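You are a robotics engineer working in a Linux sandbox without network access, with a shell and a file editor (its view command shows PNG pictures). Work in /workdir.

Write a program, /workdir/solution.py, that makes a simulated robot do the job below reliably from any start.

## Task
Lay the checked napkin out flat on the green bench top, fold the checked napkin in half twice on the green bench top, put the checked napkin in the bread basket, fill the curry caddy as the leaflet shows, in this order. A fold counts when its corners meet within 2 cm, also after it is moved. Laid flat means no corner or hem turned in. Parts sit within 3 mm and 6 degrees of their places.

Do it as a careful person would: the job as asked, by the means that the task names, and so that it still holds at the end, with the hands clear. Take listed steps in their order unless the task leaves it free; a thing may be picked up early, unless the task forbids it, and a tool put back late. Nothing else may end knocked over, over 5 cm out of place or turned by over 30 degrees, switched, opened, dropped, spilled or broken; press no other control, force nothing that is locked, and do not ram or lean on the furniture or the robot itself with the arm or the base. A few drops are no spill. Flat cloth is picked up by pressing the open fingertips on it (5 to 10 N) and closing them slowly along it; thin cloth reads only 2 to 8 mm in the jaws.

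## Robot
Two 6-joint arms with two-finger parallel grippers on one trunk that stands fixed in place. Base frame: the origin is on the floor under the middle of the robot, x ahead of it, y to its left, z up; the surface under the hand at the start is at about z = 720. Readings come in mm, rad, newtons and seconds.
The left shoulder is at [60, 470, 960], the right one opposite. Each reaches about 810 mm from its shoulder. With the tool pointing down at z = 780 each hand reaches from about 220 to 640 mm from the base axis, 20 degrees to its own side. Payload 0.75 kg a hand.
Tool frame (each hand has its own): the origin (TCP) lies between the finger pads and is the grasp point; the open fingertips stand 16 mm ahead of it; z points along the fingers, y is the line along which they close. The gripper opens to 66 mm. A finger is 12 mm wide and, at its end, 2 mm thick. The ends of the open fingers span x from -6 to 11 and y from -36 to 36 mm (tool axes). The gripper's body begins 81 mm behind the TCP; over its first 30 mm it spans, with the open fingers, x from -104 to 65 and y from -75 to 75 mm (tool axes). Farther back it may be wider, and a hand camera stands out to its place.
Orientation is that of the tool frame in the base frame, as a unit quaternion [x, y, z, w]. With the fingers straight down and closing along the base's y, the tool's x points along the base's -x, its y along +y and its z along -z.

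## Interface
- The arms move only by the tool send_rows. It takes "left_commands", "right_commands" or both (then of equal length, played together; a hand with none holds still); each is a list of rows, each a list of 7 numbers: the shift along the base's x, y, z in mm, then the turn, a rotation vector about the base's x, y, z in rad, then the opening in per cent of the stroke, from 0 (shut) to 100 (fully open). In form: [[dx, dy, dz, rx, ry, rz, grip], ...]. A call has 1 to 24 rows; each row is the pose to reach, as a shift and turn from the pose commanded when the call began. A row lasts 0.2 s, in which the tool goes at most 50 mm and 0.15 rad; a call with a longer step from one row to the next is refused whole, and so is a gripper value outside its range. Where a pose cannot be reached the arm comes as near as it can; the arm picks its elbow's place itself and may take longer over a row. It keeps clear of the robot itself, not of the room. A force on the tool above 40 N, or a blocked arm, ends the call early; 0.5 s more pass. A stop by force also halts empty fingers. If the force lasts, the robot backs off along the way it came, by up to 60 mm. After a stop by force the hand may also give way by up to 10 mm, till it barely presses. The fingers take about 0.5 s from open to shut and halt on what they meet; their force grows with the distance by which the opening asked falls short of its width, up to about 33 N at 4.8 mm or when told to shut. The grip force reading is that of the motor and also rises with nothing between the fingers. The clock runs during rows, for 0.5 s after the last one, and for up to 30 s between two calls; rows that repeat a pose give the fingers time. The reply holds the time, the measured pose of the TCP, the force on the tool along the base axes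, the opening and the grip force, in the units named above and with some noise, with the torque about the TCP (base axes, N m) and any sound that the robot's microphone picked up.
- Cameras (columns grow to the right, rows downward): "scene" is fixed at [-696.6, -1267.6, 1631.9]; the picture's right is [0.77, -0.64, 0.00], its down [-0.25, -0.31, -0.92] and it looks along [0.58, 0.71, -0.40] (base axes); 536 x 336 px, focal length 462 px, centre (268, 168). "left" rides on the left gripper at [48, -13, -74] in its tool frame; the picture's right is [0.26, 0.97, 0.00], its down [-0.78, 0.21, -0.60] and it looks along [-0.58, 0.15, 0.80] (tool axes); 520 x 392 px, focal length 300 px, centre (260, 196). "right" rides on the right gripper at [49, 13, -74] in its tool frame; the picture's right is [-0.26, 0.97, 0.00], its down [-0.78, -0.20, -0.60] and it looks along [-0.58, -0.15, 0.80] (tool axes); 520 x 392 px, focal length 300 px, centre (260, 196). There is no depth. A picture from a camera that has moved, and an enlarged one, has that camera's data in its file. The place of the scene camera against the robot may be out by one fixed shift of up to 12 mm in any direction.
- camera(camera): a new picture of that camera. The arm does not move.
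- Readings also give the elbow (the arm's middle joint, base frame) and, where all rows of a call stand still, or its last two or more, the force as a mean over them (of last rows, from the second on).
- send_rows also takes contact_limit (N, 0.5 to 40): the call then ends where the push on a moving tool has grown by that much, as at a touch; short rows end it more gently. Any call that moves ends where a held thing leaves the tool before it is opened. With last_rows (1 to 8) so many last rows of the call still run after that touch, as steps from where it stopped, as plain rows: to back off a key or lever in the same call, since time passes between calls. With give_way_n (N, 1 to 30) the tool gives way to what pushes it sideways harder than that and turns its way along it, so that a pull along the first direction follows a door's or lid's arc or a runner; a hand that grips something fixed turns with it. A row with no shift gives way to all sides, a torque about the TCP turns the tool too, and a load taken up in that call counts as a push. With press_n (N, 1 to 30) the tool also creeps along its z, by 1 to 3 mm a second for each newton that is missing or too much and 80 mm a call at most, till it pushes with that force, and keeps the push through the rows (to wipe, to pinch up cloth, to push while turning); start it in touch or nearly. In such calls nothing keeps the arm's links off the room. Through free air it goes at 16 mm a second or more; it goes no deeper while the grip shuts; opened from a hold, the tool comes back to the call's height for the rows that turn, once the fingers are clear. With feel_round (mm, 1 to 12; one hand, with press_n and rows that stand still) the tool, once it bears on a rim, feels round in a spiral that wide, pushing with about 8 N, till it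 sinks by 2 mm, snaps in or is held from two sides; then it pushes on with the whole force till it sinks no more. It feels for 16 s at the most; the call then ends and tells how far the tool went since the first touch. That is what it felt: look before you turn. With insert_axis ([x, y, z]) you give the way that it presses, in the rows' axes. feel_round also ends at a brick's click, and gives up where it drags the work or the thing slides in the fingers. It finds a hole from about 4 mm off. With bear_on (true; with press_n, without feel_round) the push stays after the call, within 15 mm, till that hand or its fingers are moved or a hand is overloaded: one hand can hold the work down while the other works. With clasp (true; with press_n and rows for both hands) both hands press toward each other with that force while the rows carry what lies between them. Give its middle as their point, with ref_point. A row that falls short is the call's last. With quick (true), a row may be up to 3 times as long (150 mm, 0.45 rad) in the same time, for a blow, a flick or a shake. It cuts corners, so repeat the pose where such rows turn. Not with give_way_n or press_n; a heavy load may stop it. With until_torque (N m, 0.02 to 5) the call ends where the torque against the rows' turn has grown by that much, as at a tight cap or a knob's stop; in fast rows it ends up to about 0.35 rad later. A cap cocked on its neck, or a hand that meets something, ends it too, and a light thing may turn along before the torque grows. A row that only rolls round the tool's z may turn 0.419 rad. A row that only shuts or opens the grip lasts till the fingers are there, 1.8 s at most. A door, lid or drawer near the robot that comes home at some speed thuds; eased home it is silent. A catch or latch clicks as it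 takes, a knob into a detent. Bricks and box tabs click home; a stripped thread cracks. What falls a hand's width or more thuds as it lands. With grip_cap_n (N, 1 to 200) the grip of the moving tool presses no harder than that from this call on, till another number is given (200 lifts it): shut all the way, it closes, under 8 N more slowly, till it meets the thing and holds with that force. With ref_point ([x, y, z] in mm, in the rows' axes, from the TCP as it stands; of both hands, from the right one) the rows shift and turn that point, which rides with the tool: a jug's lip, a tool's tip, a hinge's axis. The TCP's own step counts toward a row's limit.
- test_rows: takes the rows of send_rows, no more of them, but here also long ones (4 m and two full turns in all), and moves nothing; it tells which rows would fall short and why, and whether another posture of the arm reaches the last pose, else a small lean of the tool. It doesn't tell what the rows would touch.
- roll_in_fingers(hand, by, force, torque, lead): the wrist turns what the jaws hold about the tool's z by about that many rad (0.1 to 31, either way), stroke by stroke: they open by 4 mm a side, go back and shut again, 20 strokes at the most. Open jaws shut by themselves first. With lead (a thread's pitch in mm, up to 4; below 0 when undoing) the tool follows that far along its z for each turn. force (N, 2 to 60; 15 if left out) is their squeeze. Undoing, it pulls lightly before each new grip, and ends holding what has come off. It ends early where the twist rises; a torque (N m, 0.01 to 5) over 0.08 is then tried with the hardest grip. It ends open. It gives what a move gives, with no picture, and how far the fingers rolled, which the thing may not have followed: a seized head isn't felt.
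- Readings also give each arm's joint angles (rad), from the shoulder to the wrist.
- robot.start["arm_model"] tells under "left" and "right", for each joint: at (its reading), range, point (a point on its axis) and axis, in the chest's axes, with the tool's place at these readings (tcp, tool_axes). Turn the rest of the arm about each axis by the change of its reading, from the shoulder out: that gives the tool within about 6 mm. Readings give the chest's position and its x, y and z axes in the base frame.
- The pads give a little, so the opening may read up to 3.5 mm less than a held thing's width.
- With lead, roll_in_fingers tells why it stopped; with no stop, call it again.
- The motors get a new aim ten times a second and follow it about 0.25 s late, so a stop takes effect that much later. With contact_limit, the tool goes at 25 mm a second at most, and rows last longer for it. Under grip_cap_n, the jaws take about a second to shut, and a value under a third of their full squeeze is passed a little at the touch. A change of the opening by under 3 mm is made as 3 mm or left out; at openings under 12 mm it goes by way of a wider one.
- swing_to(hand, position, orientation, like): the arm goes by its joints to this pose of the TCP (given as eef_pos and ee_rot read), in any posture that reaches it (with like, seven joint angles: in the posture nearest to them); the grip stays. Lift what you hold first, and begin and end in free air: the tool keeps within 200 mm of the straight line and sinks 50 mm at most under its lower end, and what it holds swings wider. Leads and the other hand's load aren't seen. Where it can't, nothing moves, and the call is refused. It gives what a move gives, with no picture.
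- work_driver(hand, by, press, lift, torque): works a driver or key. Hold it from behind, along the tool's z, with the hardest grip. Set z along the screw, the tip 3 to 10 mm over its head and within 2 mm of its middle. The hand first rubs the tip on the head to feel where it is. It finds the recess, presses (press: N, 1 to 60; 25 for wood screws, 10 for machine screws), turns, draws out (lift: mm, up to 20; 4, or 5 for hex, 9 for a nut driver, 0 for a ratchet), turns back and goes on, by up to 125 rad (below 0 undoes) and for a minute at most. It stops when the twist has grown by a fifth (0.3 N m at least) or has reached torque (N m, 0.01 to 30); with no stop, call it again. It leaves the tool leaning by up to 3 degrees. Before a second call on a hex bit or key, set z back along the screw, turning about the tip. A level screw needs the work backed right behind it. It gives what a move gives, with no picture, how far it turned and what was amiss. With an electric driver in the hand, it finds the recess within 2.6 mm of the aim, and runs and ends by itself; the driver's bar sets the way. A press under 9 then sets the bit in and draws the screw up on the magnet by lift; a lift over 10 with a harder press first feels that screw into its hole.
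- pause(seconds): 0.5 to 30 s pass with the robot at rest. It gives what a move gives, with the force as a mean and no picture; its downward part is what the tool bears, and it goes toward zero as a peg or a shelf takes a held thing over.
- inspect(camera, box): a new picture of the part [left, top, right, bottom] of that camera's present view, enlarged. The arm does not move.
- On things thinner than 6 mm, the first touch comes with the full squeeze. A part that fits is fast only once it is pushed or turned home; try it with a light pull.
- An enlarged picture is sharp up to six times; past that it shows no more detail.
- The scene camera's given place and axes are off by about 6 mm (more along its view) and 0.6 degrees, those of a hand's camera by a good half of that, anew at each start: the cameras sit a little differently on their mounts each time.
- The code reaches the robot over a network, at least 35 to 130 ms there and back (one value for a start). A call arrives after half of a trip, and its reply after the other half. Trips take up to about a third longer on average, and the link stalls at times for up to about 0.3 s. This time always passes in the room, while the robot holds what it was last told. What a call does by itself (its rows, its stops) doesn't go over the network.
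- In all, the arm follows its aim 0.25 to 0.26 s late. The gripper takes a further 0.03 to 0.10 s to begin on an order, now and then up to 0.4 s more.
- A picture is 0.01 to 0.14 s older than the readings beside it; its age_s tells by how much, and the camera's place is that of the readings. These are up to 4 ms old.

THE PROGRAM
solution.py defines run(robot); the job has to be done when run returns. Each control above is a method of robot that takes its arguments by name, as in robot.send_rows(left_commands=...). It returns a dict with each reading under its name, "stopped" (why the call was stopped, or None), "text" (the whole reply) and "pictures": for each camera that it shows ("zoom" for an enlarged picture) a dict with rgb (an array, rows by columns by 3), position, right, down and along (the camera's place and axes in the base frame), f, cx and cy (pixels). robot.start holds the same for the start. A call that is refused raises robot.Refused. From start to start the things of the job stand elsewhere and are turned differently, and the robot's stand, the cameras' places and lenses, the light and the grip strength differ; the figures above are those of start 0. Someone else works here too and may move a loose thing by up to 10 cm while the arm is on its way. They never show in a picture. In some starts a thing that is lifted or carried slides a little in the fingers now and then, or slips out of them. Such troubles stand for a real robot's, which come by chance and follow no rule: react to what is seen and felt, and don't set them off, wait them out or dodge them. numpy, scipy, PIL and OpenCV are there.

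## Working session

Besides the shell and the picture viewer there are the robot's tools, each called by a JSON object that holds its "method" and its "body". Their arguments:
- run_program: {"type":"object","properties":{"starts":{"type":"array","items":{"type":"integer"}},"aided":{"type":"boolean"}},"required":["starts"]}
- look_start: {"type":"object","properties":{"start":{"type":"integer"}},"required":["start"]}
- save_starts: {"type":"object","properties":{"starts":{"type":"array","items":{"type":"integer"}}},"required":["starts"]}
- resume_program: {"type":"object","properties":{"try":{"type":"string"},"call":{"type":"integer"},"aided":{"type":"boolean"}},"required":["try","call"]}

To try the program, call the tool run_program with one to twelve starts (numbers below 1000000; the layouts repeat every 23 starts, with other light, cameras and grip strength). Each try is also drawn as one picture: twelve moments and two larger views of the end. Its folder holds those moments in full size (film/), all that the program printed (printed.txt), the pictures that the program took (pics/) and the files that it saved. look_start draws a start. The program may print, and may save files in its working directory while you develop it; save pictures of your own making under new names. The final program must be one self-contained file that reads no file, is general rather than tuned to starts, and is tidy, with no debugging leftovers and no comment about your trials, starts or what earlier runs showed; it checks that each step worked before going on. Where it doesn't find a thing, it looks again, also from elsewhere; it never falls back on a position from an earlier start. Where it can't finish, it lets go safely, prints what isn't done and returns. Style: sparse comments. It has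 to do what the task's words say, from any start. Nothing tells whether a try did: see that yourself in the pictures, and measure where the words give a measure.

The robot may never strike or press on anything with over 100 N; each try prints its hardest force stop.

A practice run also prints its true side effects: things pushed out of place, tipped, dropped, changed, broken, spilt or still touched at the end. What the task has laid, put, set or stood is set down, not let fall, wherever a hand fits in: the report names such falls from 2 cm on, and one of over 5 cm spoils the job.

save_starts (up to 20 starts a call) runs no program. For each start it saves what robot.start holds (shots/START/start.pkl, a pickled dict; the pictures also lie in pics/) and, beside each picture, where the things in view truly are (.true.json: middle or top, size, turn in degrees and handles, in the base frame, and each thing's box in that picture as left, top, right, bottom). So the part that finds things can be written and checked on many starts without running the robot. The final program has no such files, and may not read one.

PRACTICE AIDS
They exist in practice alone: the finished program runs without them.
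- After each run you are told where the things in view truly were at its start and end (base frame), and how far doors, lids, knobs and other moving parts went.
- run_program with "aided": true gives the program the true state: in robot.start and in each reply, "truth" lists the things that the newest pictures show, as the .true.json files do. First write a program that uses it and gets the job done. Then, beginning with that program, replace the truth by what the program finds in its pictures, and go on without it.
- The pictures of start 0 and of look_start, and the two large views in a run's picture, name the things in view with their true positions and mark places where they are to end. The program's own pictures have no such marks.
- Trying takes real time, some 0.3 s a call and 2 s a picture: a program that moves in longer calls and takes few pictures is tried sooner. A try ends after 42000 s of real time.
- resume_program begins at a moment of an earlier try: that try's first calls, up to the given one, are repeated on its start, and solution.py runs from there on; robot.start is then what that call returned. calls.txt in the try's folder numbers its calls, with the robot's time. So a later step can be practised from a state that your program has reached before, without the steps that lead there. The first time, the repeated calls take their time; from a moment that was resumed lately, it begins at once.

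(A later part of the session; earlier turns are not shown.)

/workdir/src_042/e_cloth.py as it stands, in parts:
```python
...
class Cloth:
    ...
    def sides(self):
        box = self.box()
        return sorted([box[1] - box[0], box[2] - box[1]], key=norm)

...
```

{"method": "run_program", "body": {"starts": [0,1,2,3,4,6,7,9,10,13,18,21], "aided": true}}

```text
start 0: the program ran to its end; ended at 601 s after 431 calls; force stops 0; side effects: none; picture: runs/044_start0/film.png
truly, at the start (base frame, mm): checked napkin middle [293.0, 69.0, 738.0], its own corners [[197.0, 65.0, 731.0], [293.0, 20.0, 721.0], [413.0, 67.0, 728.0], [273.0, 223.0, 743.0]], 27% lying open; green bench top top [490.0, 63.0, 720.0], turned -90.0 degrees; roti basket top [432.0, -257.0, 724.0], turned -83.0 degrees; curry caddy middle [389.0, 420.0, 732.0], turned -93.0 degrees; yellow dhal pot middle [288.0, 315.0, 741.0], turned 100.0 degrees; green chutney pot middle [504.0, 396.0, 741.0], turned 67.0 degrees; green pot lid middle [288.0, 542.0, 732.0], turned -163.0 degrees; bread basket middle [432.0, -257.0, 737.0], turned -83.0 degrees; leaflet middle [673.0, 330.0, 853.0], turned -97.0 degrees
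truly, at the end (base frame, mm): checked napkin middle [391.0, -41.0, 721.0], its own corners [[562.0, -200.0, 723.0], [517.0, 96.0, 721.0], [222.0, 123.0, 726.0], [231.0, -207.0, 723.0]], 98% lying open; green bench top top [490.0, 63.0, 720.0], turned -90.0 degrees; roti basket top [434.0, -376.0, 724.0], turned -90.0 degrees; curry caddy middle [389.0, 420.0, 732.0], turned -93.0 degrees; yellow dhal pot middle [288.0, 315.0, 741.0], turned 100.0 degrees; yellow pot lid middle [471.0, 317.0, 732.0], turned 105.0 degrees; green chutney pot middle [504.0, 396.0, 741.0], turned 67.0 degrees; bread basket middle [434.0, -376.0, 737.0], turned -90.0 degrees; leaflet middle [683.0, 338.0, 853.0], turned -95.0 degrees
EXCEPTION

start 1: the program ran to its end; ended at 600 s after 450 calls; force stops 0; side effects: none; picture: runs/044_start1/film.png
truly, at the start (base frame, mm): checked napkin middle [491.0, 12.0, 736.0], its own corners [[390.0, 54.0, 721.0], [454.0, -44.0, 721.0], [602.0, -44.0, 721.0], [570.0, 167.0, 721.0]], 35% lying open; green bench top top [590.0, 63.0, 720.0], turned -90.0 degrees; roti basket top [425.0, -248.0, 724.0], turned -69.0 degrees; curry caddy middle [535.0, 383.0, 732.0], turned -82.0 degrees; yellow dhal pot middle [399.0, 363.0, 741.0], turned -122.0 degrees; yellow pot lid middle [291.0, 274.0, 732.0], turned 116.0 degrees; red curry pot middle [423.0, 189.0, 741.0], turned -35.0 degrees; red pot lid middle [280.0, 496.0, 732.0], turned 16.0 degrees; green chutney pot middle [371.0, 466.0, 741.0], turned -122.0 degrees; green pot lid middle [310.0, 367.0, 732.0], turned -85.0 degrees; bread basket middle [425.0, -248.0, 737.0], turned -69.0 degrees
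truly, at the end (base frame, mm): checked napkin middle [429.0, -330.0, 727.0], its own corners [[345.0, -253.0, 726.0], [351.0, -254.0, 727.0], [349.0, -251.0, 730.0], [349.0, -256.0, 725.0]], 25% lying open; green bench top top [590.0, 63.0, 720.0], turned -90.0 degrees; roti basket top [427.0, -311.0, 724.0], turned -89.0 degrees; curry caddy middle [536.0, 383.0, 732.0], turned -82.0 degrees; yellow dhal pot middle [528.0, 454.0, 753.0], turned -103.0 degrees; yellow pot lid middle [291.0, 274.0, 732.0], turned 116.0 degrees; red curry pot middle [536.0, 382.0, 753.0], turned -41.0 degrees; red pot lid middle [280.0, 496.0, 732.0], turned 16.0 degrees; green chutney pot middle [546.0, 311.0, 753.0], turned -161.0 degrees; green pot lid middle [310.0, 367.0, 732.0], turned -85.0 degrees; bread basket middle [427.0, -311.0, 737.0], turned -89.0 degrees
truly, parts that move: desk fan speed dial turns from 0 (shut) to 120 (open) degrees: 0 at the start, 0 to 0 on the way, 0 at the end
EXCEPTION

start 2: the program ran to its end; ended at 600 s after 419 calls; force stops 0; side effects: roti napkin is still touched; picture: runs/044_start2/film.png
truly, at the start (base frame, mm): checked napkin middle [413.0, 53.0, 741.0], its own corners [[310.0, 75.0, 721.0], [386.0, 5.0, 720.0], [525.0, 5.0, 721.0], [408.0, 103.0, 734.0]], 21% lying open; green bench top top [540.0, 113.0, 720.0], turned -90.0 degrees; roti basket top [484.0, -252.0, 724.0], turned -122.0 degrees; curry caddy middle [513.0, 512.0, 732.0], turned -1.0 degrees; yellow dhal pot middle [266.0, 585.0, 741.0], turned 102.0 degrees; yellow pot lid middle [543.0, 352.0, 732.0], turned -40.0 degrees; red curry pot middle [372.0, 245.0, 741.0], turned -47.0 degrees; red pot lid middle [266.0, 352.0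, 732.0], turned 79.0 degrees; green chutney pot middle [330.0, 497.0, 741.0], turned 140.0 degrees; green pot lid middle [243.0, 464.0, 732.0], turned -87.0 degrees; bread basket middle [484.0, -252.0, 737.0], turned -122.0 degrees
truly, at the end (base frame, mm): checked napkin middle [421.0, 45.0, 947.0], its own corners [[422.0, 197.0, 790.0], [438.0, 189.0, 1030.0], [438.0, -113.0, 1044.0], [424.0, -114.0, 795.0]], 11% lying open; roti basket top [429.0, -315.0, 724.0], turned -91.0 degrees; curry caddy middle [513.0, 512.0, 732.0], turned -1.0 degrees; red curry pot middle [335.0, 293.0, 741.0], turned -43.0 degrees; red pot lid middle [266.0, 352.0, 732.0], turned 79.0 degrees; bread basket middle [429.0, -315.0, 737.0], turned -91.0 degrees
EXCEPTION

start 3: the program ran to its end; ended at 601 s after 422 calls; force stops 0; side effects: roti napkin is still touched; picture: runs/044_start3/film.png
truly, at the start (base frame, mm): checked napkin middle [385.0, 3.0, 742.0], its own corners [[296.0, 25.0, 723.0], [348.0, -69.0, 721.0], [495.0, -57.0, 721.0], [352.0, 89.0, 721.0]], 22% lying open; green bench top top [540.0, 63.0, 720.0], turned -90.0 degrees; roti basket top [477.0, -330.0, 724.0], turned -125.0 degrees; curry caddy middle [522.0, 393.0, 732.0], turned 159.0 degrees; yellow dhal pot middle [313.0, 364.0, 741.0], turned -73.0 degrees; yellow pot lid middle [245.0, 219.0, 732.0], turned 65.0 degrees; red curry pot middle [337.0, 211.0, 741.0], turned -99.0 degrees; red pot lid middle [245.0, 440.0, 732.0], turned 0.0 degrees; green chutney pot middle [433.0, 548.0, 741.0], turned -120.0 degrees; green pot lid middle [314.0, 539.0, 732.0], turned 134.0 degrees; leaflet middle [770.0, 332.0, 853.0], turned -90.0 degrees
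truly, at the end (base frame, mm): checked napkin middle [406.0, 3.0, 723.0], its own corners [[504.0, -136.0, 721.0], [575.0, 156.0, 725.0], [243.0, 172.0, 721.0], [280.0, -118.0, 737.0]], 87% lying open; green bench top top [540.0, 63.0, 720.0], turned -90.0 degrees; roti basket top [429.0, -335.0, 724.0], turned -93.0 degrees; curry caddy middle [522.0, 393.0, 732.0], turned 159.0 degrees; yellow dhal pot middle [313.0, 364.0, 741.0], turned -73.0 degrees; yellow pot lid middle [338.0, 450.0, 732.0], turned 10.0 degrees; red curry pot middle [385.0, 317.0, 741.0], turned -81.0 degrees; red pot lid middle [245.0, 440.0, 732.0], turned 0.0 degrees; green chutney pot middle [433.0, 548.0, 741.0], turned -120.0 degrees; green pot lid middle [314.0, 539.0, 732.0], turned 134.0 degrees; bread basket middle [429.0, -335.0, 737.0], turned -93.0 degrees
EXCEPTION

start 4: the program ran to its end; ended at 601 s after 425 calls; force stops 0; side effects: roti napkin is still touched; picture: runs/044_start4/film.png
truly, at the start (base frame, mm): checked napkin middle [442.0, 44.0, 740.0], its own corners [[331.0, 49.0, 721.0], [405.0, -35.0, 721.0], [536.0, -22.0, 721.0], [422.0, 104.0, 722.0]], 22% lying open; green bench top top [590.0, 63.0, 720.0], turned -90.0 degrees; roti basket top [416.0, -272.0, 724.0], turned -80.0 degrees; curry caddy middle [546.0, 392.0, 732.0], turned 112.0 degrees; yellow dhal pot middle [361.0, 393.0, 741.0], turned 100.0 degrees; yellow pot lid middle [291.0, 159.0, 732.0], turned -17.0 degrees; red curry pot middle [381.0, 294.0, 741.0], turned -109.0 degrees; red pot lid middle [379.0, 591.0, 732.0], turned -169.0 degrees; green chutney pot middle [367.0, 511.0, 741.0], turned 15.0 degrees; green pot lid middle [284.0, 303.0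, 732.0], turned 18.0 degrees; bread basket middle [416.0, -272.0, 737.0], turned -80.0 degrees
truly, at the end (base frame, mm): checked napkin middle [468.0, 25.0, 941.0], its own corners [[467.0, -138.0, 1017.0], [480.0, 177.0, 1045.0], [481.0, 190.0, 782.0], [474.0, -144.0, 787.0]], 12% lying open; green bench top top [590.0, 63.0, 720.0], turned -90.0 degrees; roti basket top [415.0, -308.0, 724.0], turned -90.0 degrees; curry caddy middle [546.0, 392.0, 732.0], turned 112.0 degrees; yellow dhal pot middle [361.0, 393.0, 741.0], turned 100.0 degrees; yellow pot lid middle [470.0, 270.0, 732.0], turned 10.0 degrees; red curry pot middle [381.0, 294.0, 741.0], turned -109.0 degrees; red pot lid middle [379.0, 591.0, 732.0], turned -169.0 degrees; green chutney pot middle [367.0, 511.0, 741.0], turned 15.0 degrees; green pot lid middle [284.0, 303.0, 732.0], turned 18.0 degrees; bread basket middle [415.0, -308.0, 737.0], turned -90.0 degrees
truly, parts that move: desk fan speed dial turns from 0 (shut) to 120 (open) degrees: 0 at the start, 0 to 0 on the way, 0 at the end
EXCEPTION

start 6: the program ran to its end; ended at 601 s after 415 calls; force stops 0; side effects: none; picture: runs/044_start6/film.png
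truly, at the start (base frame, mm): checked napkin middle [426.0, 68.0, 740.0], its own corners [[345.0, 138.0, 731.0], [345.0, 9.0, 721.0], [443.0, -32.0, 721.0], [492.0, 137.0, 751.0]], 28% lying open; roti basket top [441.0, -190.0, 724.0], turned -71.0 degrees; curry caddy middle [492.0, 439.0, 732.0], turned 102.0 degrees; yellow dhal pot middle [384.0, 479.0, 741.0], turned 71.0 degrees; yellow pot lid middle [308.0, 367.0, 732.0], turned 1.0 degrees; red curry pot middle [348.0, 224.0, 741.0], turned -92.0 degrees; red pot lid middle [268.0, 437.0, 732.0], turned -4.0 degrees; green chutney pot middle [382.0, 617.0, 741.0], turned 94.0 degrees; green pot lid middle [235.0, 537.0, 732.0], turned 2.0 degrees; bread basket middle [441.0, -190.0, 737.0], turned -71.0 degrees; leaflet middle [715.0, 391.0, 853.0], turned -96.0 degrees
truly, at the end (base frame, mm): checked napkin middle [396.0, -12.0, 722.0], its own corners [[223.0, -168.0, 723.0], [540.0, -192.0, 722.0], [574.0, 137.0, 727.0], [254.0, 159.0, 721.0]], 96% lying open; green bench top top [540.0, 113.0, 720.0], turned -90.0 degrees; roti basket top [429.0, -309.0, 724.0], turned -88.0 degrees; curry caddy middle [492.0, 439.0, 732.0], turned 102.0 degrees; yellow dhal pot middle [384.0, 479.0, 741.0], turned 71.0 degrees; yellow pot lid middle [308.0, 367.0, 732.0], turned 1.0 degrees; red curry pot middle [284.0, 274.0, 741.0], turned -93.0 degrees; red pot lid middle [268.0, 437.0, 732.0], turned -4.0 degrees; green chutney pot middle [382.0, 617.0, 741.0], turned 94.0 degrees; green pot lid middle [235.0, 537.0, 732.0], turned 2.0 degrees; bread basket middle [429.0, -309.0, 737.0], turned -88.0 degrees
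EXCEPTION

start 7: the program ran to its end; ended at 601 s after 427 calls; force stops 0; side effects: none; picture: runs/044_start7/film.png
truly, at the start (base frame, mm): checked napkin middle [382.0, 44.0, 746.0], its own corners [[304.0, 88.0, 721.0], [358.0, -7.0, 721.0], [472.0, 5.0, 721.0], [349.0, 89.0, 729.0]], 18% lying open; green bench top top [540.0, 63.0, 720.0], turned -90.0 degrees; roti basket top [369.0, -233.0, 724.0], turned -68.0 degrees; curry caddy middle [571.0, 270.0, 732.0], turned 78.0 degrees; yellow dhal pot middle [389.0, 407.0, 741.0], turned -100.0 degrees; yellow pot lid middle [293.0, 161.0, 732.0], turned -43.0 degrees; red curry pot middle [383.0, 233.0, 741.0], turned -50.0 degrees; red pot lid middle [243.0, 469.0, 732.0], turned -17.0 degrees; green chutney pot middle [322.0, 558.0, 741.0], turned -45.0 degrees; green pot lid middle [243.0, 301.0, 732.0], turned -52.0 degrees; bread basket middle [369.0, -233.0, 737.0], turned -68.0 degrees; leaflet middle [762.0, 353.0, 853.0], turned -87.0 degrees
truly, at the end (base frame, mm): checked napkin middle [302.0, -73.0, 729.0], its own corners [[211.0, 83.0, 721.0], [410.0, -31.0, 725.0], [326.0, -216.0, 721.0], [262.0, -184.0, 721.0]], 37% lying open; green bench top top [540.0, 63.0, 720.0], turned -90.0 degrees; roti basket top [388.0, -375.0, 724.0], turned -89.0 degrees; curry caddy middle [571.0, 270.0, 732.0], turned 78.0 degrees; yellow dhal pot middle [389.0, 407.0, 741.0], turned -100.0 degrees; yellow pot lid middle [419.0, 318.0, 732.0], turned -12.0 degrees; red curry pot middle [304.0, 334.0, 741.0], turned -38.0 degrees; red pot lid middle [243.0, 469.0, 732.0], turned -17.0 degrees; green chutney pot middle [322.0, 558.0, 741.0], turned -45.0 degrees;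 green pot lid middle [230.0, 298.0, 732.0], turned -55.0 degrees; bread basket middle [388.0, -375.0, 737.0], turned -89.0 degrees
EXCEPTION

start 9: the program ran to its end; ended at 601 s after 430 calls; force stops 0; side effects: none; picture: runs/044_start9/film.png
truly, at the start (base frame, mm): checked napkin middle [428.0, 55.0, 740.0], its own corners [[346.0, 93.0, 721.0], [414.0, -16.0, 721.0], [519.0, 15.0, 721.0], [438.0, 212.0, 721.0]], 30% lying open; green bench top top [590.0, 63.0, 720.0], turned -90.0 degrees; roti basket top [529.0, -328.0, 724.0], turned -121.0 degrees; curry caddy middle [485.0, 378.0, 732.0], turned -90.0 degrees; yellow dhal pot middle [577.0, 269.0, 741.0], turned -45.0 degrees; yellow pot lid middle [379.0, 166.0, 732.0], turned -133.0 degrees; red curry pot middle [393.0, 257.0, 741.0], turned -94.0 degrees; red pot lid middle [309.0, 306.0, 732.0], turned -131.0 degrees; green chutney pot middle [381.0, 406.0, 741.0], turned 83.0 degrees; green pot lid middle [342.0, 556.0, 732.0], turned 64.0 degrees; bread basket middle [529.0, -328.0, 737.0], turned -121.0 degrees
truly, at the end (base frame, mm): checked napkin middle [423.0, -340.0, 728.0], its own corners [[334.0, -266.0, 725.0], [367.0, -251.0, 728.0], [360.0, -253.0, 725.0], [346.0, -267.0, 738.0]], 27% lying open; green bench top top [590.0, 63.0, 720.0], turned -90.0 degrees; roti basket top [424.0, -331.0, 724.0], turned -92.0 degrees; curry caddy middle [485.0, 378.0, 732.0], turned -90.0 degrees; yellow dhal pot middle [577.0, 269.0, 741.0], turned -45.0 degrees; yellow pot lid middle [305.0, 451.0, 732.0], turned -95.0 degrees; red curry pot middle [389.0, 316.0, 741.0], turned -86.0 degrees; red pot lid middle [309.0, 306.0, 732.0], turned -131.0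 degrees; green chutney pot middle [381.0, 406.0, 741.0], turned 83.0 degrees; green pot lid middle [342.0, 556.0, 732.0], turned 64.0 degrees; bread basket middle [424.0, -331.0, 737.0], turned -92.0 degrees; leaflet middle [743.0, 388.0, 853.0], turned -95.0 degrees
EXCEPTION

start 10: the program ran to its end; ended at 602 s after 430 calls; force stops 0; side effects: roti napkin is still touched; picture: runs/044_start10/film.png
truly, at the start (base frame, mm): checked napkin middle [444.0, 55.0, 739.0], its own corners [[378.0, 92.0, 725.0], [399.0, -36.0, 721.0], [522.0, -16.0, 721.0], [476.0, 213.0, 738.0]], 26% lying open; green bench top top [590.0, 63.0, 720.0], turned -90.0 degrees; roti basket top [521.0, -205.0, 724.0], turned -56.0 degrees; curry caddy middle [507.0, 327.0, 732.0], turned -92.0 degrees; yellow dhal pot middle [356.0, 362.0, 741.0], turned -79.0 degrees; yellow pot lid middle [280.0, 109.0, 732.0], turned 7.0 degrees; red curry pot middle [387.0, 446.0, 741.0], turned -147.0 degrees; red pot lid middle [385.0, 225.0, 732.0], turned 159.0 degrees; green chutney pot middle [311.0, 576.0, 741.0], turned -25.0 degrees; green pot lid middle [485.0, 525.0, 732.0], turned -61.0 degrees; bread basket middle [521.0, -205.0, 737.0], turned -56.0 degrees
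truly, at the end (base frame, mm): checked napkin middle [425.0, -12.0, 947.0], its own corners [[438.0, 157.0, 1046.0], [420.0, 135.0, 779.0], [429.0, -192.0, 812.0], [424.0, -143.0, 1047.0]], 10% lying open; green bench top top [590.0, 63.0, 720.0], turned -90.0 degrees; roti basket top [430.0, -324.0, 724.0], turned -89.0 degrees; curry caddy middle [507.0, 327.0, 732.0], turned -92.0 degrees; yellow dhal pot middle [356.0, 362.0, 741.0], turned -79.0 degrees; yellow pot lid middle [305.0, 282.0, 732.0], turned 5.0 degrees; red curry pot middle [387.0, 446.0, 741.0], turned -147.0 degrees; red pot lid middle [308.0, 474.0, 732.0], turned -163.0 degrees; green chutney pot middle [311.0, 576.0, 741.0], turned -25.0 degrees; green pot lid middle [485.0, 525.0, 732.0], turned -61.0 degrees; bread basket middle [430.0, -324.0, 737.0], turned -89.0 degrees; leaflet middle [735.0, 288.0, 853.0], turned -93.0 degrees
EXCEPTION

start 13: the program ran to its end; ended at 601 s after 429 calls; force stops 0; side effects: roti napkin is still touched; picture: runs/044_start13/film.png
truly, at the start (base frame, mm): checked napkin middle [422.0, 36.0, 740.0], its own corners [[348.0, 83.0, 722.0], [378.0, -24.0, 721.0], [513.0, -48.0, 722.0], [448.0, 93.0, 726.0]], 20% lying open; green bench top top [590.0, 63.0, 720.0], turned -90.0 degrees; roti basket top [504.0, -293.0, 724.0], turned -102.0 degrees; curry caddy middle [586.0, 457.0, 732.0], turned 27.0 degrees; yellow dhal pot middle [406.0, 404.0, 741.0], turned -88.0 degrees; yellow pot lid middle [315.0, 218.0, 732.0], turned -21.0 degrees; red curry pot middle [422.0, 227.0, 741.0], turned -62.0 degrees; red pot lid middle [524.0, 292.0, 732.0], turned -27.0 degrees; green chutney pot middle [360.0, 493.0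, 741.0], turned 77.0 degrees; green pot lid middle [307.0, 370.0, 732.0], turned -111.0 degrees; bread basket middle [504.0, -293.0, 737.0], turned -102.0 degrees
truly, at the end (base frame, mm): checked napkin middle [396.0, -60.0, 996.0], its own corners [[430.0, -141.0, 808.0], [384.0, -116.0, 1021.0], [371.0, 139.0, 1041.0], [385.0, -142.0, 1044.0]], 15% lying open; green bench top top [590.0, 63.0, 720.0], turned -90.0 degrees; roti basket top [435.0, -314.0, 724.0], turned -92.0 degrees; curry caddy middle [586.0, 457.0, 732.0], turned 27.0 degrees; yellow dhal pot middle [406.0, 404.0, 741.0], turned -88.0 degrees; yellow pot lid middle [305.0, 276.0, 732.0], turned -14.0 degrees; red curry pot middle [417.0, 302.0, 741.0], turned -53.0 degrees; red pot lid middle [524.0, 292.0, 732.0], turned -27.0 degrees; green chutney pot middle [360.0, 493.0, 741.0], turned 77.0 degrees; green pot lid middle [307.0, 370.0, 732.0], turned -111.0 degrees; bread basket middle [435.0, -314.0, 737.0], turned -92.0 degrees
truly, parts that move: desk fan speed dial turns from 0 (shut) to 120 (open) degrees: 0 at the start, 0 to 0 on the way, 0 at the end
EXCEPTION

start 18: the program ran to its end; ended at 606 s after 406 calls; force stops 0; side effects: roti napkin is still touched; picture: runs/044_start18/film.png
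truly, at the start (base frame, mm): checked napkin middle [493.0, 141.0, 740.0], its own corners [[403.0, 131.0, 728.0], [498.0, 75.0, 721.0], [591.0, 96.0, 721.0], [465.0, 304.0, 721.0]], 30% lying open; green bench top top [590.0, 163.0, 720.0], turned -90.0 degrees; roti basket top [410.0, -184.0, 724.0], turned -91.0 degrees; curry caddy middle [586.0, 487.0, 732.0], turned 136.0 degrees; yellow dhal pot middle [416.0, 505.0, 741.0], turned -100.0 degrees; yellow pot lid middle [340.0, 276.0, 732.0], turned -6.0 degrees; red curry pot middle [293.0, 561.0, 741.0], turned -33.0 degrees; red pot lid middle [419.0, 430.0, 732.0], turned -171.0 degrees; green chutney pot middle [498.0, 666.0, 741.0], turned 74.0 degrees; green pot lid middle [296.0, 387.0, 732.0], turned -121.0 degrees; bread basket middle [410.0, -184.0, 737.0], turned -91.0 degrees
truly, at the end (base frame, mm): checked napkin middle [429.0, 35.0, 723.0], its own corners [[563.0, -146.0, 723.0], [315.0, -122.0, 731.0], [301.0, 205.0, 721.0], [592.0, 182.0, 736.0]], 85% lying open; green bench top top [590.0, 163.0, 720.0], turned -90.0 degrees; roti basket top [408.0, -287.0, 724.0], turned -90.0 degrees; curry caddy middle [586.0, 487.0, 732.0], turned 136.0 degrees; yellow dhal pot middle [416.0, 505.0, 741.0], turned -100.0 degrees; yellow pot lid middle [340.0, 276.0, 732.0], turned -6.0 degrees; red curry pot middle [293.0, 561.0, 741.0], turned -33.0 degrees; red pot lid middle [419.0, 430.0, 732.0], turned -171.0 degrees; green chutney pot middle [498.0, 666.0, 741.0], turned 74.0 degrees; bread basket middle [408.0, -287.0, 737.0], turned -90.0 degrees
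truly, parts that move: desk fan speed dial turns from 0 (shut) to 120 (open) degrees: 0 at the start, 0 to 0 on the way, 0 at the end
EXCEPTION

start 21: the program ran to its end; ended at 578 s after 457 calls; force stops 0; side effects: none; picture: runs/044_start21/film.png
truly, at the start (base frame, mm): checked napkin middle [477.0, 106.0, 740.0], its own corners [[397.0, 146.0, 721.0], [435.0, 16.0, 721.0], [547.0, 39.0, 721.0], [539.0, 266.0, 721.0]], 30% lying open; green bench top top [590.0, 113.0, 720.0], turned -90.0 degrees; roti basket top [405.0, -251.0, 724.0], turned -82.0 degrees; curry caddy middle [482.0, 464.0, 732.0], turned -90.0 degrees; yellow dhal pot middle [583.0, 466.0, 741.0], turned 73.0 degrees; yellow pot lid middle [352.0, 455.0, 732.0], turned -13.0 degrees; red curry pot middle [390.0, 240.0, 741.0], turned -107.0 degrees; red pot lid middle [314.0, 572.0, 732.0], turned 141.0 degrees; green chutney pot middle [411.0, 623.0, 741.0], turned 88.0 degrees; green pot lid middle [310.0, 194.0, 732.0], turned 88.0 degrees; bread basket middle [405.0, -251.0, 737.0], turned -82.0 degrees; leaflet middle [755.0, 383.0, 853.0], turned -96.0 degrees
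truly, at the end (base frame, mm): checked napkin middle [409.0, -308.0, 728.0], its own corners [[326.0, -226.0, 727.0], [338.0, -229.0, 725.0], [335.0, -228.0, 725.0], [330.0, -226.0, 726.0]], 26% lying open; green bench top top [590.0, 113.0, 720.0], turned -90.0 degrees; roti basket top [411.0, -284.0, 724.0], turned -89.0 degrees; curry caddy middle [484.0, 463.0, 732.0], turned -91.0 degrees; yellow dhal pot middle [486.0, 536.0, 753.0], turned -152.0 degrees; yellow pot lid middle [485.0, 536.0, 780.0], turned 22.0 degrees; red curry pot middle [483.0, 463.0, 753.0], turned -120.0 degrees; red pot lid middle [484.0, 463.0, 780.0], turned 152.0 degrees; green chutney pot middle [483.0, 391.0, 753.0], turned 135.0 degrees; green pot lid middle [483.0, 391.0, 780.0], turned 103.0 degrees; bread basket middle [411.0, -284.0, 737.0], turned -89.0 degrees; leaflet middle [755.0, 383.0, 853.0], turned -96.0 degrees
truly, parts that move: desk fan speed dial turns from 0 (shut) to 120 (open) degrees: 0 at the start, 0 to 0 on the way, 0 at the end
```

```bash
cd /workdir; for d in runs/044_start*; do echo "== $d"; grep -E "^ (first_fold|second_fold|stow|is_stowed|save)|STOWED|DONE|^END|Error|Failed" $d/log.txt | cut -c1-60 | tr '\n' ';' | cut -c1-900; echo; done
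```

```text
== runs/044_start0
    nap.put_away(); print('STOWED t=%.0f'%spy.t); pairs('end;END t=601 real 4589;

== runs/044_start1
 first_fold #137-160 t=206 (Cloth(1.01)) -> None; second_fold #164-171 t=222 (Cloth(0.52)) -> None; second_fold #176-199 t=258 (Cloth(0.52)) -> None; first_fold #281-304 t=414 (Cloth(1.02)) -> None; second_fold #308-315 t=430 (Cloth(0.52)) -> None; second_fold #320-343 t=470 (Cloth(0.52)) -> None; stow #347-356 t=488 (Cloth(0.27)) -> False; stow #360-375 t=515 (Cloth(0.27)) -> True; is_stowed #375-378 t=517 () -> True;STOWED t=517;    rig.home(['right']); parts.fill_caddy(); rig.home(); pri;END t=600 real 4334;

== runs/044_start10
 first_fold #145-168 t=228 (Cloth(0.99)) -> None; save #189-200 t=277 (_) -> None; save #266-268 t=384 (_) -> None;    nap.put_away(); print('STOWED t=%.0f'%spy.t); pairs('end;END t=602 real 4471;

== runs/044_start13
 save #379-381 t=534 (_) -> None;    nap.put_away(); print('STOWED t=%.0f'%spy.t); pairs('end;END t=601 real 4418;

== runs/044_start18
 first_fold #129-153 t=225 (Cloth(0.98)) -> None; second_fold #157-164 t=241 (Cloth(0.55)) -> None; first_fold #244-267 t=397 (Cloth(1.02)) -> None; first_fold #376-388 t=580 (Cloth(1.02)) -> EXC; save #388-390 t=583 (_) -> None;    nap.put_away(); print('STOWED t=%.0f'%spy.t); pairs('end;END t=606 real 4620;

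== runs/044_start2
 save #66-77 t=103 (_) -> None; save #94-105 t=151 (_) -> None;    nap.put_away(); print('STOWED t=%.0f'%spy.t); pairs('end;END t=600 real 4917;

== runs/044_start21
 first_fold #174-198 t=265 (Cloth(1.03)) -> None; second_fold #202-209 t=281 (Cloth(0.52)) -> None; second_fold #214-237 t=320 (Cloth(0.52)) -> None; stow #241-259 t=351 (Cloth(0.28)) -> False; stow #263-278 t=378 (Cloth(0.28)) -> True; is_stowed #278-281 t=380 () -> True;STOWED t=380;DONE;END t=578 real 3500;

== runs/044_start3
 save #104-106 t=140 (_) -> None; first_fold #224-247 t=324 (Cloth(1.00)) -> None;    nap.put_away(); print('STOWED t=%.0f'%spy.t); pairs('end;END t=601 real 4470;

== runs/044_start4
    nap.put_away(); print('STOWED t=%.0f'%spy.t); pairs('end;END t=601 real 4272;

== runs/044_start6
 save #118-120 t=168 (_) -> None; first_fold #185-209 t=284 (Cloth(1.02)) -> None; second_fold #213-220 t=301 (Cloth(0.53)) -> None; second_fold #225-248 t=341 (Cloth(0.52)) -> None;    nap.put_away(); print('STOWED t=%.0f'%spy.t); pairs('end;END t=601 real 4728;

== runs/044_start7
 first_fold #260-284 t=381 (Cloth(1.00)) -> None; second_fold #288-295 t=397 (Cloth(0.53)) -> None; second_fold #300-323 t=441 (Cloth(0.53)) -> None;    nap.put_away(); print('STOWED t=%.0f'%spy.t); pairs('end;END t=601 real 4778;

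== runs/044_start9
 save #91-93 t=118 (_) -> None; first_fold #317-341 t=475 (Cloth(1.02)) -> None; second_fold #345-352 t=492 (Cloth(0.53)) -> None; second_fold #357-380 t=531 (Cloth(0.53)) -> None; stow #384-393 t=549 (Cloth(0.27)) -> False; stow #397-406 t=568 (Cloth(0.28)) -> False; stow #410-425 t=596 (Cloth(0.28)) -> True; is_stowed #425-429 t=598 () -> True;STOWED t=598;    rig.home(['right']); parts.fill_caddy(); rig.home(); pri;END t=601 real 4427;
```

```bash
cd /workdir; for s in 1 3 6 7 9 10 18 21; do echo "== $s"; awk '/^ first_fold|^ second_fold|^ stow|is_stowed #/{print substr($0,1,70); f=1; next} /^PAIRS (toppled|flung|peeled|relaid|end|scooped)/{print substr($0,1,130)} /tilts/{print} /seen/{if(f){sub(/seen.*box/,"box"); print}; f=0}' runs/044_start$s/log.txt; done | cut -c1-150
```

```text
== 1
PAIRS toppled [344 186   1] d[ 3 -4  0] 5 | [ 356 -142    9] d[  0 -11  -8] 14 | D [5, 13, 324, 328, 335, 339]
 first_fold #137-160 t=206 (Cloth(1.01)) -> None
     box [172.7 343. ] lengths [170.2 172.4 340.4 342.2] bite 11.9 D [5, 13, 324, 328, 335, 339]
 second_fold #164-171 t=222 (Cloth(0.52)) -> None
     box [172.1 344.1] lengths [171.7 172.  342.6 344.1] bite 12.1 D [8, 13, 324, 330, 334, 341]
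PAIRS flung [242  22   1] d[5 2 0] 5 | [261  46   1] d[-28  24   3] 37 | D [5, 26, 30, 37, 48, 48]
     tilts -0.80 -0.82
PAIRS toppled [252  28   1] d[3 5 0] 6 | [275  55   1] d[-27  27   2] 38 | D [5, 29, 35, 38, 49, 54]
 second_fold #176-199 t=258 (Cloth(0.52)) -> None
     box [184.9 203.4] lengths [179.9 184.3 185.4 203.4] bite 36.7 D [5, 29, 35, 38, 49, 54]
PAIRS toppled [ 350 -152    1] d[2 7 1] 7 | [348 182   1] d[-1  5  3] 6 | D [5, 7, 327, 332, 334, 339]
 first_fold #281-304 t=414 (Cloth(1.02)) -> None
     box [173.1 342.2] lengths [169.9 172.3 338.2 342.2] bite 7.4 D [5, 7, 327, 332, 334, 339]
 second_fold #308-315 t=430 (Cloth(0.52)) -> None
     box [172.1 344. ] lengths [169.6 171.5 341.7 344. ] bite 6.3 D [7, 8, 325, 332, 333, 340]
PAIRS flung [240  51   1] d[0 1 0] 1 | [241  38   7] d[14  0 -6] 15 | D [1, 14, 15, 15, 19, 20]
     tilts -0.80 -0.82
PAIRS toppled [245  66   1] d[3 2 1] 4 | [246  54   6] d[15 -3 -5] 16 | D [3, 13, 14, 16, 21, 21]
 second_fold #320-343 t=470 (Cloth(0.52)) -> None
     box [175.4 177.3] lengths [172.9 175.4 176.1 177.3] bite 9.5 D [3, 13, 14, 16, 21, 21]
 stow #347-356 t=488 (Cloth(0.27)) -> False
     box [174. 178.] lengths [172. 174. 174. 178.] bite 10.3 D [3, 13, 14, 15, 20, 21]
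PAIRS scooped [337 131   1] d[ 3 -2  1] 4 | [328 122   6] d[  5 -12  -5] 14 | D [3, 13, 13, 14, 20, 21]
PAIRS peeled [336 127   1] d[ 4 -2  1] 5 | [328 113   1] d[ 5 -8  0] 9 | D [4, 9, 16, 17, 21, 22]
PAIRS relaid [338 109   1] d[ 4 -2  1] 5 | [330  99   5] d[  5 -11  -4] 13 | D [4, 12, 13, 14, 20, 21]
PAIRS toppled [ 345 -253    6] d[ 4 -3 -1] 5 | [ 351 -254    7] d[-2  3  3] 5 | D [3, 4, 5, 6, 6, 7]
 stow #360-375 t=515 (Cloth(0.27)) -> True
 is_stowed #375-378 t=517 () -> True
PAIRS end [ 345 -253    6] d[ 4 -3 -1] 5 | [ 351 -254    7] d[-2  3  3] 5 | D [3, 4, 5, 6, 6, 7]
== 3
PAIRS toppled [367 186  11] d[ -7 -22 -10] 25 | [ 348 -142   11] d[  6 -26 -10] 28 | D [25, 28, 306, 328, 332, 354]
 first_fold #224-247 t=324 (Cloth(1.00)) -> None
     box [178.8 356. ] lengths [170.4 176.5 346.1 356.1] bite 28.9 D [25, 28, 306, 328, 332, 354]
== 6
PAIRS toppled [352 183   1] d[-4  0  0] 4 | [ 350 -152    4] d[ 8  5 -3] 10 | D [4, 9, 330, 330, 335, 335]
 first_fold #185-209 t=284 (Cloth(1.02)) -> None
     box [172. 346.] lengths [172. 172. 340. 346.] bite 7.1 D [4, 9, 330, 330, 335, 335]
 second_fold #213-220 t=301 (Cloth(0.53)) -> None
     box [172.4 346.2] lengths [171.6 172.4 342.3 346.2] bite 8.6 D [3, 8, 331, 331, 334, 334]
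PAIRS flung [240  45   1] d[ 0 -8  0] 8 | [263  46   1] d[-2 46  0] 46 | D [8, 23, 24, 46, 51, 58]
     tilts -0.79 -0.82
PAIRS toppled [249  57   1] d[20 42  0] 47 | [252  40   1] d[14  7  0] 16 | D [15, 17, 19, 46, 52, 61]
 second_fold #225-248 t=341 (Cloth(0.52)) -> None
     box [187.  202.2] lengths [180.9 183.7 187.6 202.2] bite 36.0 D [15, 17, 19, 46, 52, 61]
== 7
PAIRS toppled [354 127   1] d[32  9  0] 33 | [ 354 -197    1] d[-8 -9  1] 12 | D [12, 33, 324, 333, 334, 344]
 first_fold #260-284 t=381 (Cloth(1.00)) -> None
     box [182.6 347. ] lengths [174.9 182.6 340.3 347.1] bite 15.1 D [12, 33, 324, 333, 334, 344]
 second_fold #288-295 t=397 (Cloth(0.53)) -> None
     box [183.5 349.4] lengths [173.8 183.5 341.8 349.6] bite 18.3 D [11, 32, 323, 331, 334, 343]
PAIRS flung [245  20   1] d[-1 38  0] 38 | [239  65   3] d[ 1  3 -1] 3 | D [3, 8, 10, 38, 45, 48]
     tilts -0.81 -0.79
PAIRS toppled [250  25   1] d[-1 34  0] 34 | [255  80   4] d[ -7 -11  -2] 13 | D [10, 13, 22, 34, 44, 55]
 second_fold #300-323 t=441 (Cloth(0.53)) -> None
     box [179.  196.6] lengths [175.3 179.1 185.7 196.6] bite 29.9 D [10, 13, 22, 34, 44, 55]
== 9
PAIRS toppled [ 339 -151    1] d[21 -8  0] 22 | [351 174   1] d[-3  4 12] 13 | D [13, 22, 325, 329, 333, 337]
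 first_fold #317-341 t=475 (Cloth(1.02)) -> None
     box [175.4 348.1] lengths [173.8 174.5 344.2 348.1] bite 12.7 D [13, 22, 325, 329, 333, 337]
 second_fold #345-352 t=492 (Cloth(0.53)) -> None
     box [175.2 350.6] lengths [171.9 174.4 345.  350.6] bite 12.7 D [12, 22, 324, 328, 333, 337]
PAIRS flung [236  30   1] d[ 0  6 13] 14 | [236  64   3] d[ -7 -12  -5] 15 | D [14, 14, 23, 23, 30, 34]
     tilts -0.80 -0.82
PAIRS toppled [240  38   1] d[ 4  7 13] 15 | [243  72   4] d[ -5 -10  -4] 12 | D [11, 15, 22, 24, 28, 34]
 second_fold #357-380 t=531 (Cloth(0.53)) -> None
     box [177.1 180.3] lengths [172.9 176.7 178.6 180.3] bite 22.5 D [11, 15, 22, 24, 28, 34]
 stow #384-393 t=549 (Cloth(0.27)) -> False
     box [181.2 183.1] lengths [174.4 180.7 180.8 183.1] bite 18.2 D [11, 15, 22, 24, 29, 34]
 stow #397-406 t=568 (Cloth(0.28)) -> False
     box [180. 184.] lengths [174.  180.  180.3 182. ] bite 17.7 D [10, 15, 23, 25, 29, 34]
PAIRS scooped [352 120   1] d[ 8  1 13] 15 | [383 136   3] d[-11  -1  -2] 11 | D [11, 15, 22, 25, 29, 34]
PAIRS peeled [350 124   1] d[ 7  2 12] 14 | [382 139   2] d[-12   0  -1] 12 | D [12, 14, 21, 25, 30, 35]
PAIRS relaid [352 104   2] d[10 -3 12] 16 | [384 119   4] d[-10  -2  -3] 11 | D [10, 15, 23, 25, 30, 35]
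PAIRS toppled [ 334 -266    5] d[12 -1 13] 18 | [ 367 -251    8] d[-7 -2 -3] 8 | D [7, 17, 23, 28, 29, 36]
 stow #410-425 t=596 (Cloth(0.28)) -> True
 is_stowed #425-429 t=598 () -> True
PAIRS end [ 334 -266    5] d[12 -1 13] 18 | [ 367 -251    8] d[-7 -2 -3] 8 | D [7, 17, 23, 28, 29, 36]
== 10
PAIRS toppled [ 351 -169    1] d[24 13  0] 27 | [381 170   2] d[-42  -8  -1] 43 | D [27, 42, 320, 326, 331, 340]
 first_fold #145-168 t=228 (Cloth(0.99)) -> None
     box [188.3 345.2] lengths [180.2 188.3 342.2 344. ] bite 12.6 D [27, 42, 320, 326, 331, 340]
== 18
PAIRS toppled [ 329 -117    1] d[ 38 -19   0] 42 | [364 194   1] d[-6 25  0] 26 | D [25, 42, 312, 330, 337, 355]
 first_fold #129-153 t=225 (Cloth(0.98)) -> None
     box [186.5 355.8] lengths [173.3 186.6 346.1 356.1] bite 17.9 D [25, 42, 312, 330, 337, 355]
 second_fold #157-164 t=241 (Cloth(0.55)) -> None
     box [186.2 356.8] lengths [168.6 186.3 347.6 356.8] bite 17.9 D [24, 42, 313, 331, 336, 355]
PAIRS toppled [ 365 -139    1] d[-33  25   0] 41 | [359 216   1] d[-11 -19   0] 22 | D [21, 41, 311, 331, 336, 355]
 first_fold #244-267 t=397 (Cloth(1.02)) -> None
     box [184. 356.] lengths [172.1 184.  346.  356.2] bite 24.1 D [21, 41, 311, 331, 336, 355]
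 first_fold #376-388 t=580 (Cloth(1.02)) -> EXC
     box [327. 346.] lengths [286.9 327.  341.4 343.5] bite 14.7 D [265, 317, 329, 334, 428, 453]
== 21
PAIRS toppled [354 190   2] d[ 2 -3 -1] 4 | [ 354 -144    2] d[ 5 -5 -1] 7 | D [3, 7, 331, 334, 336, 339]
 first_fold #174-198 t=265 (Cloth(1.03)) -> None
     box [172.  341.9] lengths [170.5 172.  340.2 341.9] bite 8.8 D [3, 7, 331, 334, 336, 339]
 second_fold #202-209 t=281 (Cloth(0.52)) -> None
     box [172.2 343.4] lengths [171.4 171.6 342.1 342.9] bite 9.1 D [3, 6, 332, 335, 336, 339]
PAIRS flung [247  35   1] d[2 9 0] 9 | [272  42   0] d[-13   8   1] 15 | D [9, 11, 15, 19, 23, 25]
     tilts -0.80 -0.82
PAIRS toppled [246  49   3] d[ 2 12 -2] 12 | [269  51   0] d[-12  10   1] 16 | D [9, 12, 15, 16, 23, 23]
 second_fold #214-237 t=320 (Cloth(0.52)) -> None
     box [178.8 185.1] lengths [175.2 178.8 180.  185.1] bite 14.8 D [9, 12, 15, 16, 23, 23]
 stow #241-259 t=351 (Cloth(0.28)) -> False
     box [180. 184.] lengths [174. 178. 180. 184.] bite 14.8 D [8, 13, 15, 16, 22, 22]
PAIRS scooped [306 141   3] d[12  6 -2] 14 | [321 124   0] d[ 1 15  1] 15 | D [8, 13, 15, 16, 22, 23]
PAIRS peeled [306 139   1] d[11  6  0] 13 | [321 123   1] d[ 1 15  0] 15 | D [8, 12, 15, 16, 21, 22]
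PAIRS relaid [307 121   3] d[ 14 -12  -2] 19 | [323 123   1] d[-5  5  0] 7 | D [7, 13, 14, 16, 18, 19]
PAIRS toppled [ 326 -226    7] d[ 4  0 -1] 4 | [ 338 -229    5] d[-3  1  0] 3 | D [3, 4, 5, 8, 9, 12]
 stow #263-278 t=378 (Cloth(0.28)) -> True
 is_stowed #278-281 t=380 () -> True
PAIRS end [ 326 -226    7] d[ 4  0 -1] 4 | [ 338 -229    5] d[-3  1  0] 3 | D [3, 4, 5, 8, 9, 12]
```

```bash
cd /workdir; python3 - <<'E'
import re
for s in (1,3,6,7,9,10,18,21):
    L=open(f'runs/044_start{s}/log.txt').read().split('\n')
    for i,l in enumerate(L):
        if l.startswith(' first_fold') and 'None' in l:
            j=max(k for k in range(i) if L[k].startswith('NAP look'))
            print('==',s,l[:30])
            for m in L[j:i]:
                if re.match(r'NAP (look|up|hang|landed)|\s+(seen|weave|up l|gap|touch)|\s+!',m): print(re.sub(r'\s+',' ',re.sub(r'F\[[^]]*\]|sides.*| D \[.*|#\d+(-\d+)?|t=\d+|\(_ ','',m)).replace(', ',',')[:150])
E
```

```text
== 1  first_fold #137-160 t=206 (Cl
NAP look [[260,173,1],[263,-156,8],[589,-169,3],[595,162,1]] 0.99 top 8.0 
 seen [[251,-160],[586,-168],[593,168],[256,176]] box [337.1 337.6] lengths [334.8 335.4 336.7 336.9] bite 11.5
 weave_shift [424.7 148. ] -0.02) -> [-0.4 0.5]
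 weave_shift [ 418.9 -139.9] -0.02) -> [ 0.6 -3.9]
 touch l [424.6 145.7 0.4] o59.6 r [ 422.2 -138.8 2.8] o60.1
 up l [421.3 146.6 29.1] o1.8 r [ 418. -141.2 29.2] o2.0
NAP up [[277,174,1],[281,-156,8],[566,-166,3],[567,166,1]] 0.88 top 41.0 
 gap 289
NAP hang [[432,173,36],[417,-157,48],[436,-165,41],[434,168,38]] 0.07 top 207.0 
NAP landed [[343,186,1],[356,-142,9],[356,-153,1],[347,182,1]] 0.5 top 24.0 
== 1  first_fold #281-304 t=414 (Cl
NAP look [[596,-149,1],[609,179,6],[277,201,4],[263,-130,1]] 0.99 top 9.0 
 seen [[255,-131],[593,-149],[610,187],[271,205]] box [337.7 340.8] lengths [335.9 337.1 337.8 339.2] bite 9.5
 weave_shift [439.4 171.9] -0.05) -> [-0.3 -0.2]
 weave_shift [ 424.8 -115.7] -0.05) -> [ 0.7 -3.2]
 touch l [440.6 171.8 0.5] o59.4 r [ 427.6 -119. 2.5] o60.3
 up l [436.9 172.5 28.7] o2.0 r [ 424.5 -121.2 28.9] o1.8
NAP up [[572,-149,1],[583,180,6],[295,198,4],[283,-132,1]] 0.87 top 41.0 
 gap 288
NAP hang [[425,-142,38],[447,189,37],[437,195,35],[424,-135,42]] 0.07 top 206.0 
NAP landed [[350,-152,1],[347,182,1],[347,187,4],[352,-145,2]] 0.5 top 21.0 
== 3  first_fold #224-247 t=324 (Cl
NAP look [[266,213,1],[248,-115,11],[576,-136,1],[587,196,13]] 0.97 top 13.0 
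 seen [[242,-116],[576,-130],[590,211],[258,221]] box [335.6 340.9] lengths [332. 334.6 337.6 340.9] bite 9.3
 weave_shift [422. 190.2] -0.04) -> [ 0.2 -0.5]
 weave_shift [410.7 -97.6] -0.04) -> [-0.9 -2.2]
 touch l [421.9 186.6 0.8] o60.0 r [410.1 -94.3 2. ] o60.0
 up l [417.9 188.7 28.9] o1.9 r [404.7 -97.2 27.5] o1.9
NAP up [[294,219,1],[261,-110,10],[546,-145,1],[578,186,17]] 0.87 top 41.0 
 gap 290
NAP hang [[425,213,55],[396,-115,43],[417,-140,43],[443,188,22]] 0.08 top 206.0 
NAP landed [[367,186,12],[348,-142,11],[354,-168,1],[360,164,1]] 0.5 top 23.0 
== 6  first_fold #185-209 t=284 (Cl
NAP look [[566,179,3],[243,195,1],[223,-141,3],[553,-147,1]] 0.99 top 9.0 
 seen [[220,-144],[555,-155],[574,179],[239,198]] box [337.1 343.5] lengths [334.9 335.3 335.8 343.5] bite 10.3
 weave_shift [405. 163.3] -0.06) -> [-0.2 -0.4]
 weave_shift [ 388.7 -124.3] -0.06) -> [ 0.4 -3.4]
 touch l [408.1 162.9 1.5] o59.7 r [ 389.3 -122.1 1.1] o59.3
 up l [405.3 165.2 30.7] o1.9 r [ 384.1 -125.9 26. ] o1.7
NAP up [[546,175,4],[265,194,1],[238,-139,5],[524,-154,1]] 0.88 top 45.0 
 gap 296
NAP hang [[400,181,41],[401,180,40],[383,-151,40],[395,-144,40]] 0.06 top 206.0 
NAP landed [[351,185,1],[347,185,1],[350,-151,5],[358,-146,1]] 0.48 top 26.0 
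== 7  first_fold #260-284 t=381 (Cl
NAP look [[240,98,1],[563,98,1],[554,-234,3],[228,-226,1]] 0.98 top 10.0 
 seen [[224,-227],[559,-240],[570,98],[241,106]] box [337.7 338.4] lengths [329.2 333.2 335.5 338.4] bite 11.4
 weave_shift [404. 78.2] -0.04) -> [-0.6 1. ]
 weave_shift [ 392.6 -209.6] -0.04) -> [-1.1 -5.1]
 touch l [406.4 78.7 -0. ] o59.8 r [ 388.6 -212.9 -0.8] o60.1
 up l [403.6 81.1 27.2] o1.9 r [ 388. -213.4 29.7] o1.9
NAP up [[261,111,1],[526,109,1],[529,-225,1],[244,-221,1]] 0.84 top 49.0 
 gap 298
NAP hang [[382,113,50],[411,107,59],[399,-211,36],[392,-220,33]] 0.1 top 207.0 
NAP landed [[354,127,1],[386,136,1],[354,-197,1],[346,-206,1]] 0.48 top 34.0 
== 9  first_fold #317-341 t=475 (Cl
NAP look [[249,-156,1],[581,-160,5],[585,168,3],[260,173,12]] 1.0 top 12.0 
 seen [[255,-155],[591,-155],[591,183],[257,187]] box [336. 342.] lengths [334. 336. 338. 342.] bite 11.4
 weave_shift [423.5 159. ] 0.00) -> [0.1 0.8]
 weave_shift [ 423.5 -129. ] 0.00) -> [ 0.8 -2.2]
 touch l [424.3 161. -0.2] o60.0 r [ 427.4 -129.9 2.5] o59.8
 up l [422.6 163.5 28.7] o1.9 r [ 423.6 -131.8 28.3] o10.6
NAP up [[267,-157,1],[544,-164,5],[556,168,8],[278,172,12]] 0.86 top 46.0 
 gap 297
NAP hang [[405,-160,40],[412,-166,58],[424,167,42],[407,170,41]] 0.09 top 207.0 
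NAP landed [[338,-151,1],[359,-159,1],[350,175,1],[347,178,13]] 0.48 top 27.0 
== 10  first_fold #145-168 t=228 (Cl
NAP look [[248,-161,1],[561,-149,9],[563,174,1],[233,166,1]] 0.98 top 11.0 
 seen [[237,-159],[565,-151],[565,183],[237,177]] box [328. 344.] lengths [328.1 328.1 334. 336. ] bite 9.9
 weave_shift [401. 156.5] 0.00) -> [-1.6 1. ]
 weave_shift [ 401. -131.5] 0.00) -> [ 0.9 -0.9]
 touch l [400.3 155.6 -1.6] o59.7 r [ 402.4 -129.5 3.1] o59.2
 up l [397.9 157.2 26.5] o1.9 r [ 398.5 -132.5 28.7] o2.1
NAP up [[261,-165,2],[522,-151,9],[525,174,1],[242,163,1]] 0.84 top 47.0 
 gap 289
NAP hang [[391,-164,48],[416,-145,66],[411,174,61],[399,164,23]] 0.11 top 211.0 
NAP landed [[350,-169,2],[376,-157,1],[381,170,1],[339,162,1]] 0.53 top 28.0 
== 18  first_fold #129-153 t=225 (Cl
NAP look [[268,-128,1],[563,-144,3],[581,181,2],[252,204,1]] 0.95 top 17.0 
 seen [[251,-133],[569,-144],[583,187],[249,207]] box [334. 342.5] lengths [318.8 331.4 334.1 339.8] bite 11.9
 weave_shift [417. 173.5] -0.03) -> [-0. 2.2]
 weave_shift [ 408.8 -114.4] -0.03) -> [ 1.2 -2.2]
 touch l [415.4 173.1 -0.1] o59.6 r [ 411. -114.6 1.4] o59.8
 up l [412.6 173.9 28.3] o2.0 r [ 406.9 -116. 30.1] o1.8
NAP up [[278,-126,1],[524,-150,3],[555,179,1],[272,208,1]] 0.83 top 46.0 
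 gap 296
NAP hang [[408,-130,28],[417,-143,60],[431,181,45],[422,204,42]] 0.07 top 206.0 
NAP landed [[329,-117,1],[367,-136,1],[363,194,1],[357,219,1]] 0.5 top 25.0 
== 18  first_fold #244-267 t=397 (Cl
NAP look [[257,-120,1],[590,-130,4],[605,192,7],[275,217,1]] 0.99 top 9.0 
 seen [[254,-124],[592,-136],[606,199],[269,219]] box [338.5 342.7] lengths [335.3 337.4 338.3 342.7] bite 9.8
 weave_shift [436.5 183.4] -0.04) -> [0.8 2.6]
 weave_shift [ 424. -104.3] -0.04) -> [ 1.6 -1.3]
 touch l [435.8 183. -0.1] o59.4 r [ 425. -101.1 1.5] o59.8
 up l [432.9 183.5 28.1] o1.8 r [ 419.4 -105.2 25.6] o2.0
NAP up [[289,-132,1],[577,-126,5],[575,205,5],[286,206,1]] 0.89 top 41.0 
 gap 288
NAP hang [[411,-140,61],[428,-119,25],[452,209,44],[440,195,36]] 0.09 top 208.0 
NAP landed [[365,-139,1],[332,-114,1],[359,216,1],[348,197,1]] 0.52 top 24.0 
== 21  first_fold #174-198 t=265 (Cl
NAP look [[260,187,1],[259,-148,1],[593,-152,1],[594,182,1]] 1.0 top 7.0 
 seen [[249,-149],[587,-151],[587,187],[251,189]] box [338. 340.] lengths [336. 338. 338. 338.] bite 7.1
 weave_shift [418.5 163. ] 0.00) -> [-0.4 1.9]
 weave_shift [ 418.5 -125. ] 0.00) -> [ 0.8 -1.6]
 touch l [420.5 163.3 -3. ] o59.7 r [ 420.1 -124.2 2. ] o59.4
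 up l [416.8 165.9 24.1] o2.0 r [ 416.9 -126.8 29.5] o2.0
NAP up [[277,188,1],[277,-147,1],[565,-151,1],[566,184,1]] 0.89 top 43.0 
 gap 296
NAP hang [[424,187,36],[417,-146,37],[418,-150,39],[425,185,37]] 0.06 top 204.0 
NAP landed [[353,189,2],[352,-145,2],[357,-150,1],[356,186,1]] 0.48 top 22.0 
```

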